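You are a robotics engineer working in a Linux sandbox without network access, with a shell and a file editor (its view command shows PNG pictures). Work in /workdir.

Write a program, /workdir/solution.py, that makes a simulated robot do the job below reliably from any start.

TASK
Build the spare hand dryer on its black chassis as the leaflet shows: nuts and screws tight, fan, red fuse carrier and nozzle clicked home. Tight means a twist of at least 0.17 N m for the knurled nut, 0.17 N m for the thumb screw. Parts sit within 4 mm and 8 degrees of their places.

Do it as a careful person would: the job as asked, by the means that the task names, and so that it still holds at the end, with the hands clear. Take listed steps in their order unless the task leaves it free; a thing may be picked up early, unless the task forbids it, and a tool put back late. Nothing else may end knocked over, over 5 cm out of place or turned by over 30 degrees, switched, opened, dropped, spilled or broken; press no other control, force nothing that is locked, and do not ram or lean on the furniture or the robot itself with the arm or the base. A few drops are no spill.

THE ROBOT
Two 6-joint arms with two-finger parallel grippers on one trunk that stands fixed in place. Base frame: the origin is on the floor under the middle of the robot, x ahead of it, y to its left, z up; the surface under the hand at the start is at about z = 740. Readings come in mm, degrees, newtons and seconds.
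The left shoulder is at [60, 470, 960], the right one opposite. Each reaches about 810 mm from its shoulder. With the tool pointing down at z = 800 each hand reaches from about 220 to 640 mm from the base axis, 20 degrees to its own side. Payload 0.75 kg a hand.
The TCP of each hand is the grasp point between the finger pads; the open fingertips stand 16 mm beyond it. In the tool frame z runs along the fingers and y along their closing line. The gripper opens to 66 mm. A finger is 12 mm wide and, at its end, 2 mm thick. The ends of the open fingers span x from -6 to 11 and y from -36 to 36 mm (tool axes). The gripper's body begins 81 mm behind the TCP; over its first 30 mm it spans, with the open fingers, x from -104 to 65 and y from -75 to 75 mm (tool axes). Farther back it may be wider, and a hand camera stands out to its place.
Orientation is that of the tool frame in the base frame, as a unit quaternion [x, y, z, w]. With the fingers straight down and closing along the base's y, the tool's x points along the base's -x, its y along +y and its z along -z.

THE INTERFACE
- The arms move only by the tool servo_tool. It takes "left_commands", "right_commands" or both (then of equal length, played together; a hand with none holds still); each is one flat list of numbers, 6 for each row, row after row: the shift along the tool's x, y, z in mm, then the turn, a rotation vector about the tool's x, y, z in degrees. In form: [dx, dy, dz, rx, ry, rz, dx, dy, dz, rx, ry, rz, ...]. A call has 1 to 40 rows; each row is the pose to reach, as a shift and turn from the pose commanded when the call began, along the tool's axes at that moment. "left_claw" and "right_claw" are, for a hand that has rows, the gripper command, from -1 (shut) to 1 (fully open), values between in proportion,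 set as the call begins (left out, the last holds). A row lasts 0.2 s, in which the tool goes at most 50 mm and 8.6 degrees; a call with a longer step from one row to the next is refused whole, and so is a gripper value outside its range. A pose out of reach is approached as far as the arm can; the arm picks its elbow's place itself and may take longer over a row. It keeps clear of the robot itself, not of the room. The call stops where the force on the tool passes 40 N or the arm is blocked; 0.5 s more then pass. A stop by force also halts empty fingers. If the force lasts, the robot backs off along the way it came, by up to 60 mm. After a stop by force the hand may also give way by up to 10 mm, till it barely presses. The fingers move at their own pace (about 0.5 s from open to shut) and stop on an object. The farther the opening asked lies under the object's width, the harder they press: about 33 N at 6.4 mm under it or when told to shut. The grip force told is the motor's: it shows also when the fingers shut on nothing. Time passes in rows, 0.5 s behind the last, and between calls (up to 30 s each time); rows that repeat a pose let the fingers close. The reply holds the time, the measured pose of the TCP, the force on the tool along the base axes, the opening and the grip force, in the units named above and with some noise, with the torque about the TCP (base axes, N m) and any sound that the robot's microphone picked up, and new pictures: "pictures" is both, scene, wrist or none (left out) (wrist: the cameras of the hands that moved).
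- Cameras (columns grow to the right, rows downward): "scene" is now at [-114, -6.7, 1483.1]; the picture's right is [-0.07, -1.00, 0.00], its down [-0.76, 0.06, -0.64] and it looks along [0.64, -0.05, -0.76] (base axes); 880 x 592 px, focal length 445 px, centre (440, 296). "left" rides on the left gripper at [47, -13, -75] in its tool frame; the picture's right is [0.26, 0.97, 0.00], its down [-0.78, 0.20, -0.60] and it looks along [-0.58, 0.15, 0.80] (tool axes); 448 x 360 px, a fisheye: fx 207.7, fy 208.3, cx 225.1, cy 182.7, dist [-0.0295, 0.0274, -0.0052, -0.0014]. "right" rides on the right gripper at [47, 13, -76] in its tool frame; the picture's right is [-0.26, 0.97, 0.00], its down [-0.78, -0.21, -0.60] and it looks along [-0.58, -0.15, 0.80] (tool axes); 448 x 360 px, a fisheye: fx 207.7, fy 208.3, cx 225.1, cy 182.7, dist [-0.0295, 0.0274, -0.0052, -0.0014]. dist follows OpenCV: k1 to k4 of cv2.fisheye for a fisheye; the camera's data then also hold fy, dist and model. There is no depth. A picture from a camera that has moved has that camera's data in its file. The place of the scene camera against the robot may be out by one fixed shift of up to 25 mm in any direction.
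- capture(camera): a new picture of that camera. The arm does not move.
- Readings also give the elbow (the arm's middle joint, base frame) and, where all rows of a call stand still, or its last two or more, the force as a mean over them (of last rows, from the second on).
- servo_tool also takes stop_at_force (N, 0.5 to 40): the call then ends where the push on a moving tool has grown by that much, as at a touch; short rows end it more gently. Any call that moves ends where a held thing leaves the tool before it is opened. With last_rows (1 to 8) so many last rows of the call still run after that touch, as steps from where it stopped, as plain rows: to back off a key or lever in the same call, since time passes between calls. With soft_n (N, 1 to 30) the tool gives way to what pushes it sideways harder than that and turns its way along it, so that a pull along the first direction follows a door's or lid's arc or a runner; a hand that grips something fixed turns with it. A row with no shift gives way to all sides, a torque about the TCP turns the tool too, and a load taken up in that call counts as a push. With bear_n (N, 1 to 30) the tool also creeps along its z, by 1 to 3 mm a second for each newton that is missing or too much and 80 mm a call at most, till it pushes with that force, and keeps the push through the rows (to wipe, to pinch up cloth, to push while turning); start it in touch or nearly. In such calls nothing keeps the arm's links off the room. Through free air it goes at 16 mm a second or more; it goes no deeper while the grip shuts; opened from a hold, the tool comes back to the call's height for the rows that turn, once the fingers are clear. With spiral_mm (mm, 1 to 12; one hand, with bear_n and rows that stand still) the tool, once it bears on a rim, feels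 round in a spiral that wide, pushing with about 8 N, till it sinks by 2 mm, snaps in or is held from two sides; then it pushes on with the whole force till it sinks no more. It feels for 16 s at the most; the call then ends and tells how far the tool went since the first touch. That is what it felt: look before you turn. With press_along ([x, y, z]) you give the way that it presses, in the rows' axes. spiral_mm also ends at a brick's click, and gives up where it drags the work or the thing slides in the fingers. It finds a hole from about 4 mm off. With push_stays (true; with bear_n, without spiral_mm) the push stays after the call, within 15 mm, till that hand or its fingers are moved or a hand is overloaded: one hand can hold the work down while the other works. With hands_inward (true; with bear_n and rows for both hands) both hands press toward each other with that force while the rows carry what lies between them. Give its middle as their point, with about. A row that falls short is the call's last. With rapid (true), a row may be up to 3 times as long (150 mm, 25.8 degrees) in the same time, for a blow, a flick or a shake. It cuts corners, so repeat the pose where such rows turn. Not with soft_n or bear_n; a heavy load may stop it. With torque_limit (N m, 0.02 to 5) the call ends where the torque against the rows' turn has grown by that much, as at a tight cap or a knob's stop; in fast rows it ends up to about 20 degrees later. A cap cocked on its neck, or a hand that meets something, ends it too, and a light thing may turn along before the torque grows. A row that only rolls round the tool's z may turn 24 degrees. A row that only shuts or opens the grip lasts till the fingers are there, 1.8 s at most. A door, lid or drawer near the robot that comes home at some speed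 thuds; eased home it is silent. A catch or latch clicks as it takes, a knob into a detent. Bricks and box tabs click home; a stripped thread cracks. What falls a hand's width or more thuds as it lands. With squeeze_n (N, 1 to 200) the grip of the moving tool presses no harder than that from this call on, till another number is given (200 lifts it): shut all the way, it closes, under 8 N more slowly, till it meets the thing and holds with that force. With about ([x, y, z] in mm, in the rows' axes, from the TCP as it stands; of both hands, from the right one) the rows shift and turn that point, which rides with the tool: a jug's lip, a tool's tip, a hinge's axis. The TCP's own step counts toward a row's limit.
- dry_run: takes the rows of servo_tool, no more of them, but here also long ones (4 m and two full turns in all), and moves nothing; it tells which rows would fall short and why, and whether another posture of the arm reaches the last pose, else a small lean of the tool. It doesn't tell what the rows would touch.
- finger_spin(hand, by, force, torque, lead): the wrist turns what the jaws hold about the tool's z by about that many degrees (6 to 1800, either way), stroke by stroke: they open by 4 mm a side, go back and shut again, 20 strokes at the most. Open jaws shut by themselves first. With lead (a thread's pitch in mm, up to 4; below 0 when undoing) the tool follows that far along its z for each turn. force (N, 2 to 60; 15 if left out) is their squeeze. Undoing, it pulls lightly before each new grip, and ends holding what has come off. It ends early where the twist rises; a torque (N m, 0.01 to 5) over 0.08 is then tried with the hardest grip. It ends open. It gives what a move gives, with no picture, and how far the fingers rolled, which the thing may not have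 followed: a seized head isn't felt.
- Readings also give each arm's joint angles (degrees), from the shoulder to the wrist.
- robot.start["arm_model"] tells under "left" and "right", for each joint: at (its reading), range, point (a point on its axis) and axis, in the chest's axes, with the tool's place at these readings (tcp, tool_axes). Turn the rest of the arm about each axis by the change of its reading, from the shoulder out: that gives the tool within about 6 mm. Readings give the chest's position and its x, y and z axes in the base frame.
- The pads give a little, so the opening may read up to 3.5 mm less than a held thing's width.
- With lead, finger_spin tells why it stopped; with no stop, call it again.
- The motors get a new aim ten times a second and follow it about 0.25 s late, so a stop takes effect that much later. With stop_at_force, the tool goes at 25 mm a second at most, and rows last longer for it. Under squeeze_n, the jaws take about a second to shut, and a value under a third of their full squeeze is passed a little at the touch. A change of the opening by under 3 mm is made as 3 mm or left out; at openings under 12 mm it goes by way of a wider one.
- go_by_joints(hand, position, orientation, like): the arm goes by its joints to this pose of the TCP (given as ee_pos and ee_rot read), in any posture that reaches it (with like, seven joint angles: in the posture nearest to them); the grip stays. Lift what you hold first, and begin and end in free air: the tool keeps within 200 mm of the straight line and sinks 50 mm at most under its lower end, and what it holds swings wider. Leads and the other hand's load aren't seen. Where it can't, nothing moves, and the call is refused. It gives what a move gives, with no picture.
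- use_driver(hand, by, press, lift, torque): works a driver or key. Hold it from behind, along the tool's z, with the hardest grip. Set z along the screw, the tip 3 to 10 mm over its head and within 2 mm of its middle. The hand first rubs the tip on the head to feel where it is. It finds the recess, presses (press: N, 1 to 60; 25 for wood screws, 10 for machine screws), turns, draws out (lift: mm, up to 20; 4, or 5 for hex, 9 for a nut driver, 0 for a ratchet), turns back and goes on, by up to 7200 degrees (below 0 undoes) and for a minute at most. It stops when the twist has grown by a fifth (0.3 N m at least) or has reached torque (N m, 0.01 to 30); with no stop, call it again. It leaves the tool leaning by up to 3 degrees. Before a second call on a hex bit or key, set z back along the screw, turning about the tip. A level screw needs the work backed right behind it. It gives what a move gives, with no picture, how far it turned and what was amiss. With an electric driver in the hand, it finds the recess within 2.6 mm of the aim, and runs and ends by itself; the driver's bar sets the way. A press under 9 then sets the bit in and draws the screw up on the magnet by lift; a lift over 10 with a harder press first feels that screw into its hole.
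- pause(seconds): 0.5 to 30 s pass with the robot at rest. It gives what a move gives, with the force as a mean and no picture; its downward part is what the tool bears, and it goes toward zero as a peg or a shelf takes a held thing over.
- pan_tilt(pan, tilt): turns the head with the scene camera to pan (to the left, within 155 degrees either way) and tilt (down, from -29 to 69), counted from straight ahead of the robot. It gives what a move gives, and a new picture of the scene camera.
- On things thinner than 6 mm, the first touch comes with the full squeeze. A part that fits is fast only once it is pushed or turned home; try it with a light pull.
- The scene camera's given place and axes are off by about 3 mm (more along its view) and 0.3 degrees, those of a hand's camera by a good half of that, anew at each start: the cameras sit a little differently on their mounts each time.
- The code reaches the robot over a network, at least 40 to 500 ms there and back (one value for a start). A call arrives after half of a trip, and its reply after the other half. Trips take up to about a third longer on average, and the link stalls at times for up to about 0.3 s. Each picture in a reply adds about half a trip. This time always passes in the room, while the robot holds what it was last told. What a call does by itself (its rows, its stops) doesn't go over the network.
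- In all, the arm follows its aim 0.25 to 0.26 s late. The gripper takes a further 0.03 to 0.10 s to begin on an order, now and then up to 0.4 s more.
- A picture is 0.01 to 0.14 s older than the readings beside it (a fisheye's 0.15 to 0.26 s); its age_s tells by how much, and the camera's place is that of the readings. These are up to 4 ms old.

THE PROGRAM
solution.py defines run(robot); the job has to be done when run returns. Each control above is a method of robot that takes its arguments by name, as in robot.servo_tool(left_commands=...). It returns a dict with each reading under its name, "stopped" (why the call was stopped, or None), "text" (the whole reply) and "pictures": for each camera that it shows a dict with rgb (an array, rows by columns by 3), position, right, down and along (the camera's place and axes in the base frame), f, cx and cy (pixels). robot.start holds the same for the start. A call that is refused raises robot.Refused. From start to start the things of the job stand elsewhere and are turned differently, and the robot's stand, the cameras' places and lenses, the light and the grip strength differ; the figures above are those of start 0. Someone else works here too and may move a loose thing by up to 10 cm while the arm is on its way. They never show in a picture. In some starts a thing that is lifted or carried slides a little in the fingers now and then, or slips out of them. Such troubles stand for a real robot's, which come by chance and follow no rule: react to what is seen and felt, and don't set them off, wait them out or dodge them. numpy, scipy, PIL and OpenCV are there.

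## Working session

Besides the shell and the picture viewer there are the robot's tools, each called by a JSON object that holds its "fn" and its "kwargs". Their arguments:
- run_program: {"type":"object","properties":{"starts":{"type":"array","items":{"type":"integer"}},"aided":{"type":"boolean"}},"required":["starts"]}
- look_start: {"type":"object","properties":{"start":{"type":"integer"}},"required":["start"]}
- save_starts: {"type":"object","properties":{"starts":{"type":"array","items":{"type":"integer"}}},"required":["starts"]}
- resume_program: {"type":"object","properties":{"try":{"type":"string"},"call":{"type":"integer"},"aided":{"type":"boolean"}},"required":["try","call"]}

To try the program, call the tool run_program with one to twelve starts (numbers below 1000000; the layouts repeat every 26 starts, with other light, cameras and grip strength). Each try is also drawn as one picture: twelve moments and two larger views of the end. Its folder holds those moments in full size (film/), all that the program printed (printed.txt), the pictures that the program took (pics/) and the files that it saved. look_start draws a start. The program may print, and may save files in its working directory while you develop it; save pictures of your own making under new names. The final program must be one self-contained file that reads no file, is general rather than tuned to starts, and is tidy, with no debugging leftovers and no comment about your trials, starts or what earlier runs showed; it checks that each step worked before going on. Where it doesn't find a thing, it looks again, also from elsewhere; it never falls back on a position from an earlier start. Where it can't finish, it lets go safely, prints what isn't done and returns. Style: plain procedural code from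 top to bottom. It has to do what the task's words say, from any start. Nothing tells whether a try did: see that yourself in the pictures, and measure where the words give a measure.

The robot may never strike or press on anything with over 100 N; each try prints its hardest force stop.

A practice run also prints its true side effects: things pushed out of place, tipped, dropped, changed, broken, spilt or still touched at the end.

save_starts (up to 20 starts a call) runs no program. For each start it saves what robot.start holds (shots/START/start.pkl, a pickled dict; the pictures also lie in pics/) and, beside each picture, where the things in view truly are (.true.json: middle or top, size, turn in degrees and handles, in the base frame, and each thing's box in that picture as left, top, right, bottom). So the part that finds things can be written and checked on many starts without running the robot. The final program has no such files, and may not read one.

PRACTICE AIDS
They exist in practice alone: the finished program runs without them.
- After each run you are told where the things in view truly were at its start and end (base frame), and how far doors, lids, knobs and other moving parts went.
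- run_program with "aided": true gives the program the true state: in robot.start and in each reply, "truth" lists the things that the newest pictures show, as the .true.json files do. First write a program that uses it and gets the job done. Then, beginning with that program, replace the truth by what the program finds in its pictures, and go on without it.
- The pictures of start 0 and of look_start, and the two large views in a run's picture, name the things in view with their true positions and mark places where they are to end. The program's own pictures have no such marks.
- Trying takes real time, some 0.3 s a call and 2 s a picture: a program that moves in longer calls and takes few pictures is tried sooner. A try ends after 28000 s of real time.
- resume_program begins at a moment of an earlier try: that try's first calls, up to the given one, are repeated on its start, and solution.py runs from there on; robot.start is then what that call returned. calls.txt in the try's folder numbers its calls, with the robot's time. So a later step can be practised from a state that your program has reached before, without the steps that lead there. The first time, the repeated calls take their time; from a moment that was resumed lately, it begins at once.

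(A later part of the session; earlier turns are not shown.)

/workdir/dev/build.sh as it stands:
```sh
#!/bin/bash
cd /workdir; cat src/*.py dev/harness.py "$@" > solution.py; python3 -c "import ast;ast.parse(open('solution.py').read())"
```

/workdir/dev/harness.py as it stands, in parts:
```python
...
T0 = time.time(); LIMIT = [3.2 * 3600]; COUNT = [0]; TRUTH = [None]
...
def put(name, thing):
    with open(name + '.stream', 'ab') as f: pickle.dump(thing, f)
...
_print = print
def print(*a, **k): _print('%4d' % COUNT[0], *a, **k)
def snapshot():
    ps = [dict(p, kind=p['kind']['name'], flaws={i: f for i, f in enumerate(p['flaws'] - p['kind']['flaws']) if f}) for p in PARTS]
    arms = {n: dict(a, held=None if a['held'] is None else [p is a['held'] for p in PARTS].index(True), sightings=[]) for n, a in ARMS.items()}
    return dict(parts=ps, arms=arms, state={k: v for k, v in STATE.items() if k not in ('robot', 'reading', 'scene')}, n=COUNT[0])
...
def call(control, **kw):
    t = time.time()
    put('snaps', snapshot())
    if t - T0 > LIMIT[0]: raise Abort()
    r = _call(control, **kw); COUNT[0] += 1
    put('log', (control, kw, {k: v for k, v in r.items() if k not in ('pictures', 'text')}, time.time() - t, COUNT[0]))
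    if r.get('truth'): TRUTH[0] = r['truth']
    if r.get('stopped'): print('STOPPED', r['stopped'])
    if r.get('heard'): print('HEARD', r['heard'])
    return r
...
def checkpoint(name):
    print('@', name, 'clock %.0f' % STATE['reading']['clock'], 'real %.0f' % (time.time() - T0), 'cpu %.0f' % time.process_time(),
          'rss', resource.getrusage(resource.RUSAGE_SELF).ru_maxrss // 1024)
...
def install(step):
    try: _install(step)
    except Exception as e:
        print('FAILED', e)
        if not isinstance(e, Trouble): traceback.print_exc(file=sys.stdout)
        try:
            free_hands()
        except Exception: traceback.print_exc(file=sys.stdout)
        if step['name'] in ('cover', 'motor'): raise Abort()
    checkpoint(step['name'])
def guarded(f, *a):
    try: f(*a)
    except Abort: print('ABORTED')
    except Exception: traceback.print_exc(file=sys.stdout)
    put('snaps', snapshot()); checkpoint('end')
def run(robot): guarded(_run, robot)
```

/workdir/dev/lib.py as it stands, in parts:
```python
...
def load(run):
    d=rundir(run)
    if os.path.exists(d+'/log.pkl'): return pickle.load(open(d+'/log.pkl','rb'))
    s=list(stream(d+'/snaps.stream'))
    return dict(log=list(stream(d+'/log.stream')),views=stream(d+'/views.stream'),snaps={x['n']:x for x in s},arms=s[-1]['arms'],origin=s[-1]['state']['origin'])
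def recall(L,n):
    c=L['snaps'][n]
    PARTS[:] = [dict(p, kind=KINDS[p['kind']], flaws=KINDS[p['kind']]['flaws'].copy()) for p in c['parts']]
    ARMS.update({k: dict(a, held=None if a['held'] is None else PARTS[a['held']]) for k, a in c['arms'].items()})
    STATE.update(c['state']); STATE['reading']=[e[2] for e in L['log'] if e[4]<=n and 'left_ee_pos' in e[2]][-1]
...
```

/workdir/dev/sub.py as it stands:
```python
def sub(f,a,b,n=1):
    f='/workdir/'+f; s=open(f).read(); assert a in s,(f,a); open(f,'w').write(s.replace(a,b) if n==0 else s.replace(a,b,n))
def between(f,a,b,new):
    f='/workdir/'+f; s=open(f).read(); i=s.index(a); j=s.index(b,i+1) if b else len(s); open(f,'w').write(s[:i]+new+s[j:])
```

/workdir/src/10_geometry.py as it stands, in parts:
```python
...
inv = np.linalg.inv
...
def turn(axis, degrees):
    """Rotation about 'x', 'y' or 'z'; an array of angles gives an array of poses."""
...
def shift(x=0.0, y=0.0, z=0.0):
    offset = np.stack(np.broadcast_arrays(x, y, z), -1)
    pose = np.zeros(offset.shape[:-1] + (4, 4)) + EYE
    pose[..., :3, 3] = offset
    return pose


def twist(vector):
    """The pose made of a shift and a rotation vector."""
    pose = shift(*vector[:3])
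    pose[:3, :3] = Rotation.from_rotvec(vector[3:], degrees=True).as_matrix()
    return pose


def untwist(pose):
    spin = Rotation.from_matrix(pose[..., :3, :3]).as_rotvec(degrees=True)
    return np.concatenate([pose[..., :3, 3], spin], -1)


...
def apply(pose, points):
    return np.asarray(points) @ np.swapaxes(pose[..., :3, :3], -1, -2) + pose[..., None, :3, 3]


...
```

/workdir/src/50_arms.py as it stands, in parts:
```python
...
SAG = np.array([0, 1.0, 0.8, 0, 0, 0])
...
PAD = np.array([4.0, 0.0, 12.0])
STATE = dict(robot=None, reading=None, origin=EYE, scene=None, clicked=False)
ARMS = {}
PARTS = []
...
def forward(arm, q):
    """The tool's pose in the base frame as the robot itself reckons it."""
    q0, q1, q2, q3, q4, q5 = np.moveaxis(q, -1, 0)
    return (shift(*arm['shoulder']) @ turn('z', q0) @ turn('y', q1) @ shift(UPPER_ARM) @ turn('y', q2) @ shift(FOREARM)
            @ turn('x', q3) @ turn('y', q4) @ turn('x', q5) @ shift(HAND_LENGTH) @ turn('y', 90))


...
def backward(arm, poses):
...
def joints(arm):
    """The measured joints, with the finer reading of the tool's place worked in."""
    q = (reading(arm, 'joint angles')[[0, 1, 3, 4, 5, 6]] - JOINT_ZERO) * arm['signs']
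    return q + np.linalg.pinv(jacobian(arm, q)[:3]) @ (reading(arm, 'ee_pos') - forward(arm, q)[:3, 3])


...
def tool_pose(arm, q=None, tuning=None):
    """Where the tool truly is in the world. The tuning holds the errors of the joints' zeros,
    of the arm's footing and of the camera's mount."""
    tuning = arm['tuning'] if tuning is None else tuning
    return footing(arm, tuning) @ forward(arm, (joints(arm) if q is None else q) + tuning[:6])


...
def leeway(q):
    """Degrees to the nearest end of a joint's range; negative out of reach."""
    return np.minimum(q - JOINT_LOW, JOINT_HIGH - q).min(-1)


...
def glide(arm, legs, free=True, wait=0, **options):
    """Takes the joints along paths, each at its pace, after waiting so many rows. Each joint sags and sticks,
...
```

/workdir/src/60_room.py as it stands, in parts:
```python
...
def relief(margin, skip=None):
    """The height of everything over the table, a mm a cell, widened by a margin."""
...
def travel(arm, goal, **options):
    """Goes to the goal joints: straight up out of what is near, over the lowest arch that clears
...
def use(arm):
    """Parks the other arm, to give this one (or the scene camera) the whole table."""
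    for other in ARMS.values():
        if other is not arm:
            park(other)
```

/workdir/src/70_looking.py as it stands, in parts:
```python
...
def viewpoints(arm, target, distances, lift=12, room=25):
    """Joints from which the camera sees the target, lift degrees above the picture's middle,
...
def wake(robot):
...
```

```bash
cd /workdir; pkill -f "sleep 120"; sort -k2 -n /tmp/mem.log | tail -1; cat > dev/j.py <<'E'
exec(open('/workdir/dev/lib.py').read())
L=load(sys.argv[1]); a,b=int(sys.argv[2]),int(sys.argv[3]); last=None
for c,kw,r,t,n in L['log']:
    if not a<=n<=b: continue
    hs=[h for h in ('left','right') if h+'_commands' in kw or kw.get('hand')==h]
    if not hs: print(n,c); continue
    h=hs[0]; recall(L,n); arm=ARMS[h]; q=joints(arm); T=tool_pose(arm,q)
    rows=np.reshape(kw.get(h+'_commands',np.zeros(6)),(-1,6))
    print(n,h[0],c[0],len(rows),'pad',apply(T,PAD)[0].round(1),'q',q.round(),'lag',(arm['command']+arm['sag']-q).round(1),'F',np.array(r[h+'_wrist_force']).round(),r[h+'_opening'],'P' if 'pictures' in kw else '',(r['stopped'] or '')[:70])
E
python3 dev/j.py 038_start60 122 136; python3 dev/j.py 038_start84 172 184
```

```text
01:21:58 2810 8.24
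122 r s 14 pad [-213.6  137.4  108.2] q [ 81. -39.  74. -62.  75. -69.] lag [-0.3 -0.8  0.2 -0.1 -0.1  0.2] F [-4.  4. 10.] 66.1  
123 r s 2 pad [-213.6  137.4  108.2] q [ 81. -39.  74. -62.  75. -69.] lag [-0.3 -0.8  0.2 -0.1 -0.1  0.1] F [-4.  2. 10.] 66.1 P 
124 r s 15 pad [-317.3  -18.9  204.3] q [ 71. -64.  84. -16. 101.  -6.] lag [-0.3 -0.8  0.2 -0.1 -0.1  0.2] F [ 4. 11. -1.] 66.1  
125 r s 2 pad [-317.4  -19.   204.3] q [ 71. -64.  84. -16. 101.  -6.] lag [-0.2 -0.8  0.2 -0.2 -0.1  0.2] F [ 3. 10. -2.] 66.1 P 
126 r s 9 pad [-436.6  -94.5  284.9] q [ 62. -80.  97.  19. 120.  -1.] lag [-0.3  0.8  0.2 -0.1 -0.1 -0.2] F [ 4.  8. -2.] 66.1  
127 r s 2 pad [-436.9  -95.   285.1] q [ 62. -80.  97.  19. 120.  -1.] lag [-0.3  1.   0.1 -0.1 -0.1 -0.3] F [4. 7. 0.] 66.1 P 
128 r s 25 pad [-351.   120.4  391.9] q [ 59. -95. 102.  57.  45. 159.] lag [-0.3  0.8  0.2  0.1 -0.1  0.2] F [5. 5. 2.] 66.1  
129 r s 2 pad [-351.1  120.4  391.9] q [ 59. -95. 102.  57.  45. 160.] lag [-0.3  0.8  0.2  0.1 -0.1  0.1] F [6. 5. 1.] 66.1 P 
130 r s 15 pad [-388.4   66.5  540.2] q [  63. -110.  117.  132.   47.  136.] lag [-0.3  0.8 -0.2 -0.1  0.1  0.2] F [5. 4. 3.] 66.1  
131 r s 2 pad [-388.2   66.2  540.2] q [  63. -110.  117.  132.   47.  136.] lag [-0.4  1.  -0.2 -0.2  0.6  0.1] F [5. 4. 3.] 66.1 P 
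132 r s 22 pad [-523.5 -225.3  562.7] q [  82. -123.  143.  156.  126.   80.] lag [-0.3  0.8  0.2 -0.1 -0.1 -0.2] F [ 3. -1.  5.] 66.1  
133 r s 2 pad [-524.2 -225.5  561.8] q [  82. -123.  143.  156.  126.   79.] lag [-0.5  0.7  0.1  0.1 -0.3 -0. ] F [ 3. -1.  4.] 66.1 P 
134 r s 33 pad [-521.2 -226.7  563.9] q [  84. -123.  143.  157.  126.   80.] lag [-34.3  81.8 -73.4 -71.6 -29.9   0.7] F [4. 5. 2.] 66.1  
135 r s 2 pad [-521.3 -227.1  563. ] q [  84. -123.  143.  157.  126.   79.] lag [-34.5  81.8 -73.6 -71.7 -30.    1. ] F [3. 4. 3.] 66.1 P 
172 l s 15 pad [-148.4  247.7  130. ] q [-52. -46.  66.   1.  87.   4.] lag [-0.3  0.8 -0.2  0.1 -0.1  0.2] F [-7. 10. -0.] 65.9  
173 l s 2 pad [-148.4  247.5  129.9] q [-52. -46.  66.   1.  87.   4.] lag [-0.3  0.8 -0.1  0.1 -0.1  0.2] F [-6. 10. -0.] 65.9 P 
174 r s 28 pad [-258.4 -386.9   66.1] q [ 15. -56. 122. -20.  76. -25.] lag [-11.6 -21.5 -11.3  10.1   5.6  25.6] F [ 7.  0. -6.] 65.9  
175 l s 6 pad [-113.1  355.8  144.4] q [-41. -48.  69.   7.  97.  13.] lag [ 0.3 -0.8  0.2  0.1  0.1  0.2] F [ 8. -8. -2.] 65.9  
176 l s 2 pad [-113.3  356.1  144.5] q [-41. -48.  69.   7.  97.  13.] lag [ 0.3 -0.8  0.1  0.1  0.1  0.2] F [ 8. -9. -2.] 65.9 P 
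177 r s 24 pad [-266.7 -401.3   79.1] q [ 13. -57. 124. -22.  79. -41.] lag [-0.3 -0.8 -0.2  0.1  0.1  0.2] F [ 7.  1. -6.] 65.9  
178 l s 7 pad [ 36.3 380.  135.9] q [-29. -33.  40.  10.  98.  27.] lag [ 0.3  0.8 -0.2  0.1  0.1  0.2] F [-17.   8.  -1.] 65.9  
179 l s 2 pad [ 36.5 380.  136. ] q [-29. -33.  40.  10.  98.  27.] lag [ 0.3  0.8 -0.2  0.1  0.1  0.2] F [-16.   8.   0.] 65.9 P 
180 r s 20 pad [-267.2 -401.3   79.3] q [ 13. -57. 124. -22.  79. -41.] lag [-21.7 -41.  -23.9  22.1   8.2  41.3] F [ 5. -0. -7.] 65.9  
181 l s 13 pad [ 49.9 265.6 140.3] q [-43. -31.  37.  20.  85.  82.] lag [-0.3  0.8 -0.2  0.1 -0.1  0.2] F [-11.  11.  -2.] 65.9  
182 l s 2 pad [ 49.9 265.4 140.3] q [-43. -31.  36.  20.  85.  82.] lag [-0.3  0.8 -0.1  0.1 -0.1  0.2] F [-11.  10.  -0.] 65.9 P 
183 l s 22 pad [-154.8  623.1  297.6] q [  8. -98.  99.  -0.  87.   0.] lag [ 0.3 -0.8  0.2 -0.1  0.1 -0.2] F [7. 1. 4.] 65.9  
```

```bash
cd /workdir; python3 dev/j.py 038_start84 160 171; cat > /tmp/a.py <<'E'
exec(open('/workdir/dev/lib.py').read())
L=load('038_start84')
for e in L['log']:
    if e[4] in (170,174): print({k:v for k,v in e[2].items() if k!='truth'}); print(np.reshape(e[1].get('right_commands',[]),(-1,6))[::3].round())
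L=load('038_start60'); recall(L,127)
print([(p['kind']['name'],None if p['pose'] is None else p['pose'][:3,3].round()) for p in PARTS])
arm=ARMS['right']; q,eyes=viewpoints(arm,np.array([-192,-89,6.]),130*np.array([1,1.25,1.6]),12,18); print(len(q),eyes[:3],tool_pose(arm,q[0])[:3,3])
print(relief(12).max())
E
python3 /tmp/a.py
```

```text
160 r s 2 pad [-69.4 -91.   94.2] q [ 42. -33.  53.  -9. 101. -41.] lag [-0.3  0.8 -0.1  0.1 -0.1 -0.2] F [-11. -10.   2.] 65.9 P 
161 r s 14 pad [ 49.5 -58.6 282.9] q [ 40. -30.   7. -21. 112. -55.] lag [-0.3 -0.8 -0.2 -0.1 -0.1 -0.2] F [-12.  -8.  -3.] 65.9  
162 r s 2 pad [ 49.6 -58.5 283.2] q [ 40. -30.   6. -21. 112. -55.] lag [-0.3 -1.   0.2 -0.  -0.3 -0.2] F [-10.  -8.  -4.] 65.9 P 
163 r s 19 pad [ -33.8 -425.4  219.3] q [ -2. -84. 104. -21.  52. -26.] lag [-0.3 -0.8  0.2 -0.1 -0.1  0.2] F [10.  1.  1.] 65.9  
164 r s 2 pad [ -34.5 -425.6  219.5] q [ -2. -84. 105. -21.  52. -26.] lag [-0.3 -0.7  0.1 -0.1 -0.1  0.2] F [10.  0.  1.] 65.9 P 
165 r s 11 pad [-197.5 -414.1  118.4] q [  3. -68. 114. -20.  79. -24.] lag [ 0.3  0.8 -0.2  0.1  0.1 -0.2] F [ 3. -0.  2.] 65.9  
166 r s 2 pad [-197.7 -414.   118.3] q [  3. -68. 114. -20.  79. -24.] lag [ 0.3  0.8 -0.2  0.1  0.1 -0.2] F [ 1. -2.  2.] 65.9 P 
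167 r s 14 pad [-256.7 -386.6   69.3] q [ 15. -57. 122. -20.  76. -25.] lag [ 0.3  0.8 -0.2  0.1  0.1 -0.2] F [3. 0. 3.] 65.9  
168 r s 2 pad [-257.  -386.7   69.2] q [ 15. -57. 122. -20.  76. -25.] lag [ 0.3  0.7 -0.2  0.1  0.1 -0.2] F [ 2. -1.  4.] 65.9 P 
169 r s 27 pad [-257.2 -386.7   69.1] q [ 15. -57. 123. -20.  76. -25.] lag [ 28.   10.2 -56.   -3.   -6.8 -57.3] F [2. 0. 3.] 65.9  
170 r s 2 pad [-257.1 -386.5   69.2] q [ 15. -57. 123. -20.  76. -25.] lag [ 28.   10.3 -56.   -3.   -6.7 -57.3] F [ 2. -0.  4.] 65.9 P 
171 r s 32 pad [-257.3 -386.5   69.2] q [ 15. -57. 123. -20.  76. -25.] lag [-23.3 -40.8 -22.8  20.2  11.2  25.6] F [ 1. -1.  3.] 65.9  
{'stopped': None, 'clock': 485.5, 'left_ee_pos': [315.4, 508.2, 1055.3], 'left_ee_rot': [-0.07, 0.997, 0.002, 0.012], 'left_wrist_force': [1.0, -0.1, 0.3], 'left_mean force': [1.42, -0.23, -0.15], 'left_ft_torque': [-0.04, -0.02, 0.02], 'left_opening': 65.9, 'left_grip_force': 0.0, 'left_joint angles': [-8.4, -20.0, 0.0, 111.4, 0.0, 87.2, -0.5], 'left_elbow': [13.9, 463.1, 1261.8], 'right_ee_pos': [217.5, -496.8, 823.9], 'right_ee_rot': [-0.41, 0.794, -0.095, -0.438], 'right_wrist_force': [2.2, -0.2, 3.6], 'right_mean force': [2.21, -0.69, 3.06], 'right_ft_torque': [-0.14, 0.06, -0.02], 'right_opening': 65.9, 'right_grip_force': 0.0, 'right_joint angles': [15.0, 21.8, 0.0, 133.8, -20.1, 75.9, -25.4], 'right_elbow': [220.9, -427.0, 1217.1], "right joints allow a turn about the tool's z of": [200.0, -150.0], 'chest position': [0.0, 0.1, 959.9], 'chest axes': [[1.0, 0.0, 0.0], [0.0, 1.0, 0.0], [0.0, 0.0, 1.0]], 'head pan, tilt': [-4.1, 48.0]}
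[[ 0. -0.  0.  0. -0.  0.]]
{'stopped': None, 'clock': 498.3, 'left_ee_pos': [329.9, 123.0, 890.1], 'left_ee_rot': [0.471, 0.871, 0.063, -0.122], 'left_wrist_force': [-4.6, 6.3, 0.4], 'left_ft_torque': [0.08, 0.01, 0.07], 'left_opening': 65.9, 'left_grip_force': 0.1, 'left_joint angles': [52.5, 32.4, 0.0, 76.9, -0.9, 86.5, -4.1], 'left_elbow': [187.9, 303.1, 1180.9], 'right_ee_pos': [216.4, -497.2, 820.7], 'right_ee_rot': [-0.408, 0.792, -0.091, -0.445], 'right_wrist_force': [7.0, 0.5, -5.5], 'right_ft_torque': [-0.13, 0.07, 0.01], 'right_opening': 65.9, 'right_grip_force': 0.0, 'right_joint angles': [14.7, 23.0, 0.0, 133.4, -19.9, 76.1, -25.4], 'right_elbow': [226.0, -425.8, 1213.1], "right joints allow a turn about the tool's z of": [200.0, -150.0], 'chest position': [0.0, 0.1, 959.9], 'chest axes': [[1.0, 0.0, 0.0], [0.0, 1.0, 0.0], [0.0, 0.0, 1.0]], 'head pan, tilt': [-4.1, 48.0]}
[[  -2.  -46.    1.   -0.    1.    4.]
 [  32. -176.   26.    0.    6.   16.]
 [ 121. -275.   66.    0.   16.   27.]
 [ 198. -305.   88.   -1.   25.   32.]
 [ 193. -294.   87.   -2.   25.   30.]
 [ 131. -246.   70.   -2.   19.   22.]
 [  66. -192.   43.   -1.   11.   16.]
 [  20. -119.   17.   -0.    5.   10.]
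 [   0.  -31.    2.   -0.    1.    3.]
 [  -0.   -0.   -0.    0.   -0.    0.]]
[('chassis', array([0., 0., 0.])), ('cover', array([  12., -283.,   -1.])), ('fuse carrier', array([-10., 172.,   7.])), ('capacitor', array([-155.,  391.,    2.])), ('air filter', array([-70., 363.,   0.])), ('sensor board', array([ -6., 311.,   1.])), ('fan wheel', array([103., 277.,   1.])), ('screw holder', array([-161., -185.,    0.])), ('heater cassette', array([-172.,  110.,   -1.])), ('motor', array([-70., 178.,   0.])), ('knurled nut', array([-110.,  292.,    1.])), ('knurled nut', array([ 74., 398.,   1.])), ('nozzle', array([-155., -283.,    0.])), ('thumb screw', array([  -7., -116.,   -0.])), ('thumb screw', array([-162., -213.,    3.])), ('motor mount', array([-211.,  318.,   -3.])), ('motor mount', array([-192.,  -89.,   -0.]))]
1350 [[-173.91  -89.    134.73]
 [-169.38  -89.    166.92]
 [-163.05  -89.    211.98]] [-185.84 -102.95   45.43]
340.0
```

```bash
cd /workdir; cat > dev/sg.py <<'E'
exec(open('/workdir/dev/lib.py').read())
for run in sys.argv[1:]:
  L=load(run); k=0; print(run)
  for c,kw,r,t,n in L['log']:
    hs=[h for h in ('left','right') if h+'_commands' in kw]
    if not hs or n<5: continue
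    h=hs[0]; before=L['snaps'][n-1]['arms'][h]; recall(L,n); arm=ARMS[h]; q=joints(arm)
    d=q-arm['command']-SAG
    if abs(d).max()>4 and k<2 or r['stopped'] and k<2:
        k+=1; rows=np.reshape(kw[h+'_commands'],(-1,6)); path=backward(arm,forward(arm,before['command'])@np.array([twist(x) for x in rows]))
        print(' ',n,h,len(rows),'from',before['command'].round(),'to',arm['command'].round(),'off',d.round(1),(r['stopped'] or '')[:60],'min',path.min(0).round(),'max',path.max(0).round(),'step',abs(np.diff(path,axis=0)).max(0).round() if len(rows)>1 else '')
E
python3 dev/sg.py 038_start{26,27,29,30,34,36,42,45,60,71,84,97}
```

```text
038_start26
  114 left 31 from [-78. -15.  34.  42.  48.  97.] to [  8. -96. 101.   0.  87.  -1.] off [ 3.8 -0.1 -0.1 -4.  -0.7  5.2]  min [-76. -96.  35.   0.  49.  -1.] max [  8. -18. 101.  41.  87.  95.] step [3. 3. 2. 2. 1. 4.]
  212 left 23 from [-56. -33.  59.   5.  65.  39.] to [  8. -96. 100.   2.  87.  -1.] off [ 3.9 -0.1 -0.1 -3.9 -0.7  4.9]  min [-56. -96.  58.   2.  66.  -1.] max [  8. -33. 100.   5.  87.  39.] step [4. 4. 3. 0. 1. 3.]
038_start27
  121 right 14 from [  39.  -67.  110.   -7.   54. -146.] to [  70.  -61.  121.  -48.   55. -161.] off [-5.1 -1.6 -2.7  6.4 -0.3  2.2]  min [  41.  -67.  111.  -48.   54. -161.] max [  70.  -61.  121.   -9.   55. -147.] step [3. 1. 1. 4. 0. 1.]
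  122 right 2 from [  70.  -61.  121.  -48.   55. -161.] to [  70.  -61.  121.  -48.   55. -161.] off [-5.1 -1.6 -2.7  6.4 -0.3  2. ]  min [  70.  -61.  121.  -48.   55. -161.] max [  70.  -61.  121.  -48.   55. -161.] step [0. 0. 0. 0. 0. 0.]
038_start29
  84 left 15 from [-39. -74. 135.   2.  25. 139.] to [-62. -68. 133.  43.  37. 158.] off [ 10.3  -7.4   0.2 -18.   -5.2  -8.3]  min [-62. -74. 132.   4.  26. 140.] max [-40. -68. 135.  43.  37. 158.] step [2. 4. 1. 4. 1. 2.]
  85 left 2 from [-62. -68. 133.  43.  37. 158.] to [-62. -68. 133.  43.  37. 158.] off [ 10.3  -7.4   0.2 -18.   -5.3  -8.2]  min [-62. -68. 133.  43.  37. 158.] max [-62. -68. 133.  43.  37. 158.] step [0. 0. 0. 0. 0. 0.]
038_start30
  119 left 17 from [ -61.  -34.   62.   17.   43. -107.] to [ -53.  -38.   72.  -14.   28. -156.] off [-0.3 -4.1 -1.8 -0.2 -0.3  0.5]  min [ -61.  -46.   62.  -14.   28. -156.] max [ -53.  -36.   72.   16.   42. -109.] step [1. 3. 1. 3. 1. 4.]
  120 left 2 from [ -53.  -38.   72.  -14.   28. -156.] to [ -53.  -38.   72.  -14.   28. -156.] off [-0.3 -4.1 -1.8 -0.2 -0.4  0.5]  min [ -53.  -38.   72.  -14.   28. -156.] max [ -53.  -38.   72.  -14.   28. -156.] step [0. 0. 0. 0. 0. 0.]
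038_start34
  112 left 14 from [-69. -26.  31.  15.  76. 108.] to [-88. -22.  56.  74.  70. 109.] off [ 3.  -5.6 -3.1 -7.8  0.5 -0.2]  min [-88. -28.  33.  18.  70. 108.] max [-70. -22.  57.  74.  76. 109.] step [2. 4. 3. 6. 1. 0.]
  113 left 2 from [-88. -22.  56.  74.  70. 109.] to [-88. -22.  56.  74.  70. 109.] off [ 3.  -5.6 -3.1 -7.7  0.5 -0.2]  min [-88. -22.  56.  74.  70. 109.] max [-88. -22.  56.  74.  70. 109.] step [0. 0. 0. 0. 0. 0.]
038_start36
  277 left 5 from [ -57.  -69.  138.   56.   32. -143.] to [ -57.  -64.  138.   63.   30. -151.] off [ 0.3 -4.1 -1.1 -5.8  1.2  7.3]  min [ -57.  -67.  138.   57.   30. -151.] max [ -57.  -64.  138.   63.   32. -144.] step [0. 2. 0. 3. 1. 3.]
  278 left 4 from [ -57.  -64.  138.   63.   30. -151.] to [ -57.  -62.  137.   66.   29. -155.] off [ 0.3 -6.2 -0.9 -9.3  2.1 11.4]  min [ -57.  -64.  137.   62.   29. -155.] max [ -57.  -62.  138.   66.   30. -150.] step [0. 2. 0. 3. 1. 3.]
038_start42
  111 right 12 from [ 54. -47.  80.   4.  69. -17.] to [ 82. -35.  79. -41.  81.  18.] off [-7.4 -7.6  0.1 12.3 -3.2 -9.7]  min [ 54. -51.  79. -41.  69. -17.] max [ 82. -35.  80.   4.  81.  18.] step [4. 3. 1. 6. 2. 5.]
  112 right 2 from [ 82. -35.  79. -41.  81.  18.] to [ 82. -35.  79. -41.  81.  18.] off [-7.4 -7.6  0.1 12.2 -3.2 -9.6]  min [ 82. -35.  79. -41.  81.  18.] max [ 82. -35.  79. -41.  81.  18.] step [0. 0. 0. 0. 0. 0.]
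038_start45
038_start60
  122 right 14 from [ 81. -31.  64. -55.  83. -94.] to [ 78. -50. 105. -87.  50.  12.] off [  2.5  10.8 -32.4  25.2  25.3 -81.3]  min [ 78. -50.  66. -87.  50. -90.] max [ 80. -34. 105. -56.  82.  12.] step [ 0.  2.  4.  3.  3. 10.]
  123 right 2 from [ 78. -50. 105. -87.  50.  12.] to [ 78. -50. 105. -87.  50.  12.] off [  2.5  10.8 -32.3  25.2  25.3 -81.2]  min [ 78. -50. 105. -87.  50.  12.] max [ 78. -50. 105. -87.  50.  12.] step [0. 0. 0. 0. 0. 0.]
038_start71
038_start84
  117 right 10 from [ 63. -49.  77. -12.  74. -72.] to [ 82. -38.  79. -39.  83.  -8.] off [ -7.3  -4.   -1.5  10.4  -3.5 -24. ]  min [ 64. -47.  77. -39.  75. -67.] max [ 82. -38.  79. -14.  83.  -8.] step [3. 1. 0. 4. 1. 9.]
  118 right 2 from [ 82. -38.  79. -39.  83.  -8.] to [ 82. -38.  79. -39.  83.  -8.] off [ -7.2  -4.   -1.5  10.4  -3.5 -23.9]  min [ 82. -38.  79. -39.  83.  -8.] max [ 82. -38.  79. -39.  83.  -8.] step [0. 0. 0. 0. 0. 0.]
038_start97
```

```bash
cd /workdir; python3 - <<'E'
exec(open('/workdir/dev/sub.py').read())
sub('dev/harness.py',"def print(*a, **k): _print('%4d' % COUNT[0], *a, **k)","""def print(*a, **k):
    with open('debug.txt', 'a') as f: _print('%4d' % COUNT[0], *a, file=f)
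def tell(*a): _print(*a); print(*a)""")
sub('dev/harness.py',"not in ('pictures', 'text')}","not in ('pictures',)}")
sub('dev/harness.py',"traceback.print_exc(file=sys.stdout)","print(traceback.format_exc())",0)
sub('dev/harness.py',"put('snaps', snapshot()); checkpoint('end')","put('snaps', snapshot()); checkpoint('end'); _print('real %.0f' % (time.time() - T0))")
E
cat > dev/y3.py <<'E'
def test(robot):
    wake(robot); use(None); arm=ARMS['right']
    def rows_to(qs): return untwist(inv(forward(arm,arm['command']))@forward(arm,np.array(qs,float))).ravel().tolist()
    for qs in ([[70,-61,121,-48,55,-161]],[[40,-61,100,0,55,0],[82,-35,79,-41,81,18],[40,-61,100,0,55,0],[95,-35,100,-41,81,18],[40,-61,100,0,55,0]]):
        t=time.time(); r=call('dry_run',right_commands=rows_to(qs)); tell({k:v for k,v in r.items() if k!='pictures'},time.time()-t)
    travel(arm,np.array([60,-50,90,-10,70,0.]))
    glide(arm,[(np.array([[95,-40,100,-41,81,18.]]),30)],free=False)
    r=STATE['reading']; tell(r['text'],list(r),joints(arm))
def run(robot): guarded(test,robot)
E
dev/build.sh dev/y3.py
```

```text
(no output)
```

{"fn": "run_program", "kwargs": {"starts": [0], "aided": true}}

```text
start 0: the program ran to its end; ended at 18 s after 9 calls; force stops 0; side effects: none; picture: runs/039_start0/film.png
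truly, at the start (base frame, mm): motor middle [508.0, 186.0, 774.0], turned -6.0 degrees; dryer cover middle [547.0, -397.0, 802.0], turned -13.0 degrees; heater cassette middle [395.0, 118.0, 777.0], turned -90.0 degrees; sensor board middle [463.0, 356.0, 746.0], turned 15.0 degrees; air filter middle [317.0, 250.0, 777.0], turned -29.0 degrees; capacitor middle [500.0, 246.0, 775.0], turned -152.0 degrees; motor mount middle [328.0, -167.0, 755.0], turned -133.0 degrees; motor mount middle [337.0, 8.0, 755.0], turned 116.0 degrees; fan wheel middle [575.0, 94.0, 758.0], turned 167.0 degrees; fuse carrier middle [646.0, 109.0, 756.0], turned 141.0 degrees; nozzle middle [360.0, -375.0, 762.0], turned -90.0 degrees; knurled nut middle [627.0, 201.0, 756.0], turned -52.0 degrees; thumb screw middle [348.0, -59.0, 760.0], turned -27.0 degrees; knurled nut middle [497.0, 47.0, 756.0], turned -100.0 degrees; thumb screw middle [360.0, -283.0, 764.0], turned 90.0 degrees; grey work board middle [485.0, -70.0, 751.0], turned -90.0 degrees
truly, at the end (base frame, mm): motor middle [508.0, 186.0, 774.0], turned -6.0 degrees; dryer cover middle [547.0, -397.0, 802.0], turned -13.0 degrees; heater cassette middle [395.0, 118.0, 777.0], turned -90.0 degrees; sensor board middle [463.0, 356.0, 746.0], turned 15.0 degrees; air filter middle [317.0, 250.0, 777.0], turned -29.0 degrees; capacitor middle [500.0, 246.0, 775.0], turned -152.0 degrees; motor mount middle [328.0, -167.0, 755.0], turned -133.0 degrees; motor mount middle [337.0, 8.0, 755.0], turned 116.0 degrees; fan wheel middle [575.0, 94.0, 758.0], turned 167.0 degrees; fuse carrier middle [646.0, 109.0, 756.0], turned 141.0 degrees; nozzle middle [360.0, -375.0, 762.0], turned -90.0 degrees; knurled nut middle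 [627.0, 201.0, 756.0], turned -52.0 degrees; thumb screw middle [348.0, -59.0, 760.0], turned -27.0 degrees; knurled nut middle [497.0, 47.0, 756.0], turned -100.0 degrees; thumb screw middle [360.0, -283.0, 764.0], turned 90.0 degrees; grey work board middle [485.0, -70.0, 751.0], turned -90.0 degrees
 [749.0, 761.0]}, {'name': 'fan wheel', 'centre': [575.0, 94.0, 758.0], 'size': [56.0, 56.0, 19.0], 'yaw': 167.0, 'tilt': 0, 'foot_top_z': [749.0, 768.0]}, {'name': 'fuse carrier', 'centre': [646.0, 109.0, 756.0], 'size': [28.0, 14.0, 28.0], 'yaw': 141.0, 'tilt': 90, 'foot_top_z': [749.0, 763.0]}, {'name': 'nozzle', 'centre': [360.0, -375.0, 762.0], 'size': [54.0, 54.0, 26.0], 'yaw': -90.0, 'tilt': 0, 'foot_top_z': [749.0, 775.0]}, {'name': 'knurled nut', 'centre': [627.0, 201.0, 756.0], 'size': [23.0, 23.0, 14.0], 'yaw': -52.0, 'tilt': 0, 'foot_top_z': [749.0, 763.0]}, {'name': 'thumb screw', 'centre': [348.0, -59.0, 760.0], 'size': [24.0, 24.0, 23.0], 'yaw': -27.0, 'tilt': 0, 'foot_top_z': [749.0, 772.0]}, {'name': 'knurled nut', 'centre': [497.0, 47.0, 756.0], 'size': [23.0, 23.0, 14.0], 'yaw': -100.0, 'tilt': 0, 'foot_top_z': [749.0, 763.0]}, {'name': 'thumb screw', 'centre': [360.0, -283.0, 764.0], 'size': [24.0, 24.0, 23.0], 'yaw': 90.0, 'tilt': 0, 'foot_top_z': [753.0, 776.0]}]} 0.42142462730407715
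clock: 18.2
left_ee_pos: [319.2, 506.2, 1045.6]
left_ee_rot: [-0.072, 0.997, 0.001, -0.004]
left_wrist_force: [-1.6, -0.4, 0.5]
left_ft_torque: [-0.01, -0.14, -0.01]
left_opening: 65.9
left_grip_force: 0.1
left_joint angles: [-7.8, -18.0, 0.0, 111.6, -0.1, 86.9, 0.3]
left_elbow: [23.9, 465.0, 1264.1]
right_ee_pos: [241.6, -177.2, 806.4]
right_ee_rot: [-0.571, 0.782, -0.227, -0.11]
right_wrist_force: [-0.5, 1.8, 2.6]
right_ft_torque: [0.1, 0.09, 0.06]
right_opening: 65.9
right_grip_force: 0.0
right_joint angles: [67.1, 30.8, 0.0, 102.7, -16.2, 72.3, 3.4]
right_elbow: [140.0, -281.1, 1187.0]
right hand out of reach, approached as far as the arm can: row 3 (row 3: the arm would meet the robot's body; short by 13.0 mm and 6.0 degrees)
right joints allow a turn about the tool's z of: [0.0, -20.0]
chest position: [-0.1, 0.0, 959.9]
chest axes: [[1.0, 0.0, 0.0], [0.0, 1.0, 0.0], [0.0, 0.0, 1.0]]
head pan, tilt: [-4.2, 49.9] ['stopped', 'text', 'clock', 'left_ee_pos', 'left_ee_rot', 'left_wrist_force', 'left_ft_torque', 'left_opening', 'left_grip_force', 'left_joint angles', 'left_elbow', 'right_ee_pos', 'right_ee_rot', 'right_wrist_force', 'right_ft_torque', 'right_opening', 'right_grip_force', 'right_joint angles', 'right_elbow', 'right hand out of reach, approached as far as the arm can', "right joints allow a turn about the tool's z of", 'chest position', 'chest axes', 'head pan, tilt', 'truth', 'pictures'] [ 67.06 -47.98  91.51 -16.22  72.32   3.4 ]
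real 11
```

View /workdir/runs/038_start42/film.png

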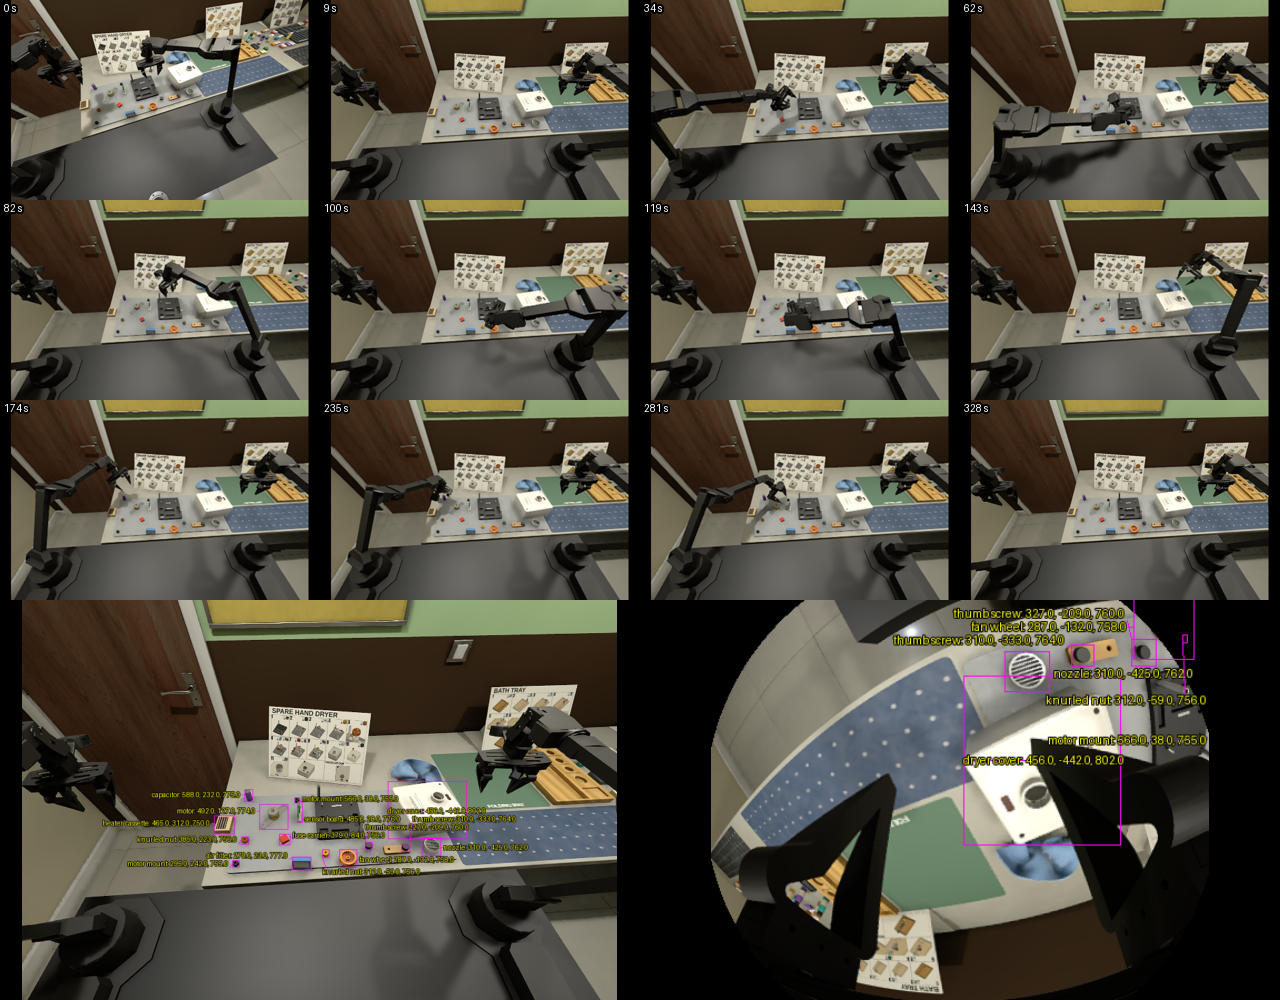

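```bash
cd /workdir; cut -c1-700 runs/039_start0/debug.txt | head -3; cat > /tmp/a.py <<'E'
exec(open('/workdir/dev/lib.py').read())
import collections
for run in sorted(glob.glob('runs/038*')):
    L=load(run.split('/')[1]); c=collections.Counter()
    for e in L['log']:
        for k,v in e[2].items():
            if 'reach' in k: c[str(v).split(':')[-1].split(';')[0][:60]]+=1
    print(run,dict(c))
E
python3 /tmp/a.py
```

```text
   5 {'stopped': None, 'text': 'right hand would fall short: row 1 (row 1: joint 6 at its end (1 is at the shoulder); short by 55.0 mm and 14.0 degrees; no clear posture reaches the last pose from here; it does with the tool turned by [2.0, 14.0, -6.0] degrees about the base axes)', 'right hand would fall short': 'row 1 (row 1: joint 6 at its end (1 is at the shoulder); short by 55.0 mm and 14.0 degrees; no clear posture reaches the last pose from here; it does with the tool turned by [2.0, 14.0, -6.0] degrees about the base axes)', 'truth': [{'name': 'motor', 'centre': [508.0, 186.0, 774.0], 'size': [140.0, 44.0, 50.0], 'yaw': -6.0, 'tilt': 0, 'foot_top_z': [749.0, 799.0]}, {'name': 'dryer 
   6 {'stopped': None, 'text': "right hand would fall short: row 2, 3, 4, 5 (row 2: the arm would meet the robot's body; short by 50.0 mm and 20.0 degrees; another posture of the arm reaches the last pose)", 'right hand would fall short': "row 2, 3, 4, 5 (row 2: the arm would meet the robot's body; short by 50.0 mm and 20.0 degrees; another posture of the arm reaches the last pose)", 'truth': [{'name': 'motor', 'centre': [508.0, 186.0, 774.0], 'size': [140.0, 44.0, 50.0], 'yaw': -6.0, 'tilt': 0, 'foot_top_z': [749.0, 799.0]}, {'name': 'dryer cover', 'centre': [547.0, -397.0, 802.0], 'size': [179.0, 209.0, 107.0], 'yaw': -13.0, 'tilt': 0, 'foot_top_z': [749.0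, 856.0]}, {'name': 'heater casset
   9 clock: 18.2
runs/038_start26 {" the arm would meet the robot's body": 19, " the arm can't take that pose from this posture": 1, ' joint 4 at its end (1 is at the shoulder)': 2, ' joint 6 at its end (1 is at the shoulder)': 2}
runs/038_start27 {" the arm would meet the robot's body": 3}
runs/038_start29 {" the arm would meet the robot's body": 9, ' joint 5 at its end (1 is at the shoulder)': 6}
runs/038_start30 {}
runs/038_start34 {" the arm would meet the robot's body": 1}
runs/038_start36 {" the arm would meet the robot's body": 11, ' joint 6 at its end (1 is at the shoulder)': 1}
runs/038_start42 {" the arm would meet the robot's body": 1}
runs/038_start45 {}
runs/038_start60 {" the arm would meet the robot's body": 2, ' joint 5 at its end (1 is at the shoulder)': 2}
runs/038_start71 {}
runs/038_start84 {" the arm would meet the robot's body": 6, ' joint 6 at its end (1 is at the shoulder)': 1, ' joint 4 at its end (1 is at the shoulder)': 1, ' joint 5 at its end (1 is at the shoulder)': 2, ' the arm is stretched': 1}
runs/038_start97 {}
```

```bash
cd /workdir; cat > dev/y3.py <<'E'
START=int(os.getcwd().split('start')[-1])
def test(robot):
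    import re
    wake(robot); use(None); arm=ARMS['right' if START%4 else 'left']; s=-arm['side']; rng=np.random.default_rng(START); out=[]
    while len(out)<400:
        T=shift(rng.uniform(150,400),-s*rng.uniform(-200,550),rng.uniform(745,950))@turn('z',rng.uniform(0,360))@turn('y',rng.uniform(0,70))@turn('z',rng.uniform(0,360))@turn('x',180)
        q=backward(arm,T)
        if leeway(q)<1: continue
        via=np.r_[q[0]*rng.uniform(.3,1),-75,70,q[3:]]
        path=np.vstack([np.linspace(arm['command'],via,9)[1:],np.linspace(via,q,33)[1:]])
        try: r=robot.dry_run(**{arm['name']+'_commands':untwist(inv(forward(arm,arm['command']))@forward(arm,path)).ravel().tolist()})
        except robot.Refused: continue
        m=re.search(r'\(row (\d+): ([^;]*);',r['text'])
        out.append((arm['name'],path,int(m.group(1))-1 if m else None,m.group(2) if m else ''))
    pickle.dump(out,open('body.pkl','wb'))
def run(robot): guarded(test,robot)
E
dev/build.sh dev/y3.py
```

```text
(no output)
```

{"fn": "run_program", "kwargs": {"starts": [0,1,2], "aided": true}}

```text
start 0: the program ran to its end; ended at 159 s after 404 calls; force stops 0; side effects: none; picture: runs/040_start0/film.png
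truly, at the start (base frame, mm): motor middle [508.0, 186.0, 774.0], turned -6.0 degrees; dryer cover middle [547.0, -397.0, 802.0], turned -13.0 degrees; heater cassette middle [395.0, 118.0, 777.0], turned -90.0 degrees; sensor board middle [463.0, 356.0, 746.0], turned 15.0 degrees; air filter middle [317.0, 250.0, 777.0], turned -29.0 degrees; capacitor middle [500.0, 246.0, 775.0], turned -152.0 degrees; motor mount middle [328.0, -167.0, 755.0], turned -133.0 degrees; motor mount middle [337.0, 8.0, 755.0], turned 116.0 degrees; fan wheel middle [575.0, 94.0, 758.0], turned 167.0 degrees; fuse carrier middle [646.0, 109.0, 756.0], turned 141.0 degrees; nozzle middle [360.0, -375.0, 762.0], turned -90.0 degrees; knurled nut middle [627.0, 201.0, 756.0], turned -52.0 degrees; thumb screw middle [348.0, -59.0, 760.0], turned -27.0 degrees; knurled nut middle [497.0, 47.0, 756.0], turned -100.0 degrees; thumb screw middle [360.0, -283.0, 764.0], turned 90.0 degrees; grey work board middle [485.0, -70.0, 751.0], turned -90.0 degrees
truly, at the end (base frame, mm): motor middle [508.0, 186.0, 774.0], turned -6.0 degrees; dryer cover middle [547.0, -397.0, 802.0], turned -13.0 degrees; heater cassette middle [395.0, 118.0, 777.0], turned -90.0 degrees; sensor board middle [463.0, 356.0, 746.0], turned 15.0 degrees; air filter middle [317.0, 250.0, 777.0], turned -29.0 degrees; capacitor middle [500.0, 246.0, 775.0], turned -152.0 degrees; motor mount middle [328.0, -167.0, 755.0], turned -133.0 degrees; motor mount middle [337.0, 8.0, 755.0], turned 116.0 degrees; fan wheel middle [575.0, 94.0, 758.0], turned 167.0 degrees; fuse carrier middle [646.0, 109.0, 756.0], turned 141.0 degrees; nozzle middle [360.0, -375.0, 762.0], turned -90.0 degrees; knurled nut middle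 [627.0, 201.0, 756.0], turned -52.0 degrees; thumb screw middle [348.0, -59.0, 760.0], turned -27.0 degrees; knurled nut middle [497.0, 47.0, 756.0], turned -100.0 degrees; thumb screw middle [360.0, -283.0, 764.0], turned 90.0 degrees
real 134

start 1: the program ran to its end; ended at 103 s after 404 calls; force stops 0; side effects: none; picture: runs/040_start1/film.png
truly, at the start (base frame, mm): motor middle [550.0, 162.0, 774.0], turned -87.0 degrees; dryer cover middle [489.0, -404.0, 802.0], turned 101.0 degrees; heater cassette middle [298.0, -14.0, 777.0], turned 28.0 degrees; sensor board middle [448.0, 95.0, 776.0], turned -84.0 degrees; air filter middle [371.0, 176.0, 777.0], turned -85.0 degrees; capacitor middle [286.0, 99.0, 775.0], turned 154.0 degrees; motor mount middle [460.0, -260.0, 755.0], turned 132.0 degrees; motor mount middle [473.0, -4.0, 755.0], turned -159.0 degrees; fan wheel middle [365.0, 122.0, 758.0], turned -180.0 degrees; fuse carrier middle [547.0, 265.0, 756.0], turned 124.0 degrees; nozzle middle [312.0, -450.0, 762.0], turned -149.0 degrees; knurled nut middle [466.0, 277.0, 753.0], turned -42.0 degrees; thumb screw middle [300.0, -241.0, 761.0], turned 1.0 degrees; knurled nut middle [295.0, -96.0, 756.0], turned 97.0 degrees; thumb screw middle [313.0, -369.0, 761.0], turned -3.0 degrees; grey work board middle [435.0, -120.0, 751.0], turned -90.0 degrees
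truly, at the end (base frame, mm): motor middle [550.0, 162.0, 774.0], turned -87.0 degrees; dryer cover middle [489.0, -404.0, 802.0], turned 101.0 degrees; heater cassette middle [298.0, -14.0, 777.0], turned 28.0 degrees; sensor board middle [448.0, 95.0, 776.0], turned -84.0 degrees; air filter middle [371.0, 176.0, 777.0], turned -85.0 degrees; capacitor middle [286.0, 99.0, 775.0], turned 154.0 degrees; motor mount middle [460.0, -260.0, 755.0], turned 132.0 degrees; motor mount middle [473.0, -4.0, 755.0], turned -159.0 degrees; fan wheel middle [365.0, 122.0, 758.0], turned -180.0 degrees; fuse carrier middle [547.0, 265.0, 756.0], turned 124.0 degrees; nozzle middle [312.0, -450.0, 762.0], turned -149.0 degrees; knurled nut middle [466.0, 277.0, 753.0], turned -42.0 degrees; thumb screw middle [300.0, -241.0, 761.0], turned 1.0 degrees; knurled nut middle [295.0, -96.0, 756.0], turned 97.0 degrees; thumb screw middle [313.0, -369.0, 761.0], turned -3.0 degrees
real 105

start 2: the program ran to its end; ended at 158 s after 404 calls; force stops 0; side effects: none; picture: runs/040_start2/film.png
truly, at the start (base frame, mm): motor middle [628.0, 315.0, 774.0], turned -173.0 degrees; dryer cover middle [530.0, -215.0, 802.0], turned -90.0 degrees; heater cassette middle [510.0, 359.0, 777.0], turned 52.0 degrees; sensor board middle [348.0, 74.0, 776.0], turned 112.0 degrees; air filter middle [316.0, 414.0, 777.0], turned -19.0 degrees; capacitor middle [647.0, 97.0, 775.0], turned -180.0 degrees; motor mount middle [376.0, 399.0, 755.0], turned 15.0 degrees; motor mount middle [608.0, 147.0, 755.0], turned -100.0 degrees; fan wheel middle [511.0, 248.0, 758.0], turned 7.0 degrees; fuse carrier middle [438.0, 244.0, 756.0], turned 84.0 degrees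; nozzle middle [364.0, -315.0, 762.0], turned -17.0 degrees; knurled nut middle [595.0, 411.0, 756.0], turned -40.0 degrees; thumb screw middle [326.0, -107.0, 761.0], turned -101.0 degrees; knurled nut middle [306.0, 322.0, 752.0], turned 63.0 degrees; thumb screw middle [394.0, -181.0, 761.0], turned 92.0 degrees; grey work board middle [485.0, 30.0, 751.0], turned -90.0 degrees
truly, at the end (base frame, mm): motor middle [628.0, 315.0, 774.0], turned -173.0 degrees; dryer cover middle [530.0, -215.0, 802.0], turned -90.0 degrees; heater cassette middle [510.0, 359.0, 777.0], turned 52.0 degrees; sensor board middle [348.0, 74.0, 776.0], turned 112.0 degrees; air filter middle [316.0, 414.0, 777.0], turned -19.0 degrees; capacitor middle [647.0, 97.0, 775.0], turned -180.0 degrees; motor mount middle [376.0, 399.0, 755.0], turned 15.0 degrees; motor mount middle [608.0, 147.0, 755.0], turned -100.0 degrees; fan wheel middle [511.0, 248.0, 758.0], turned 7.0 degrees; fuse carrier middle [438.0, 244.0, 756.0], turned 84.0 degrees; nozzle middle [364.0, -315.0, 762.0], turned -17.0 degrees; knurled nut middle [595.0, 411.0, 756.0], turned -40.0 degrees; thumb screw middle [326.0, -107.0, 761.0], turned -101.0 degrees; knurled nut middle [306.0, 322.0, 752.0], turned 63.0 degrees; thumb screw middle [394.0, -181.0, 761.0], turned 92.0 degrees
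real 133
```

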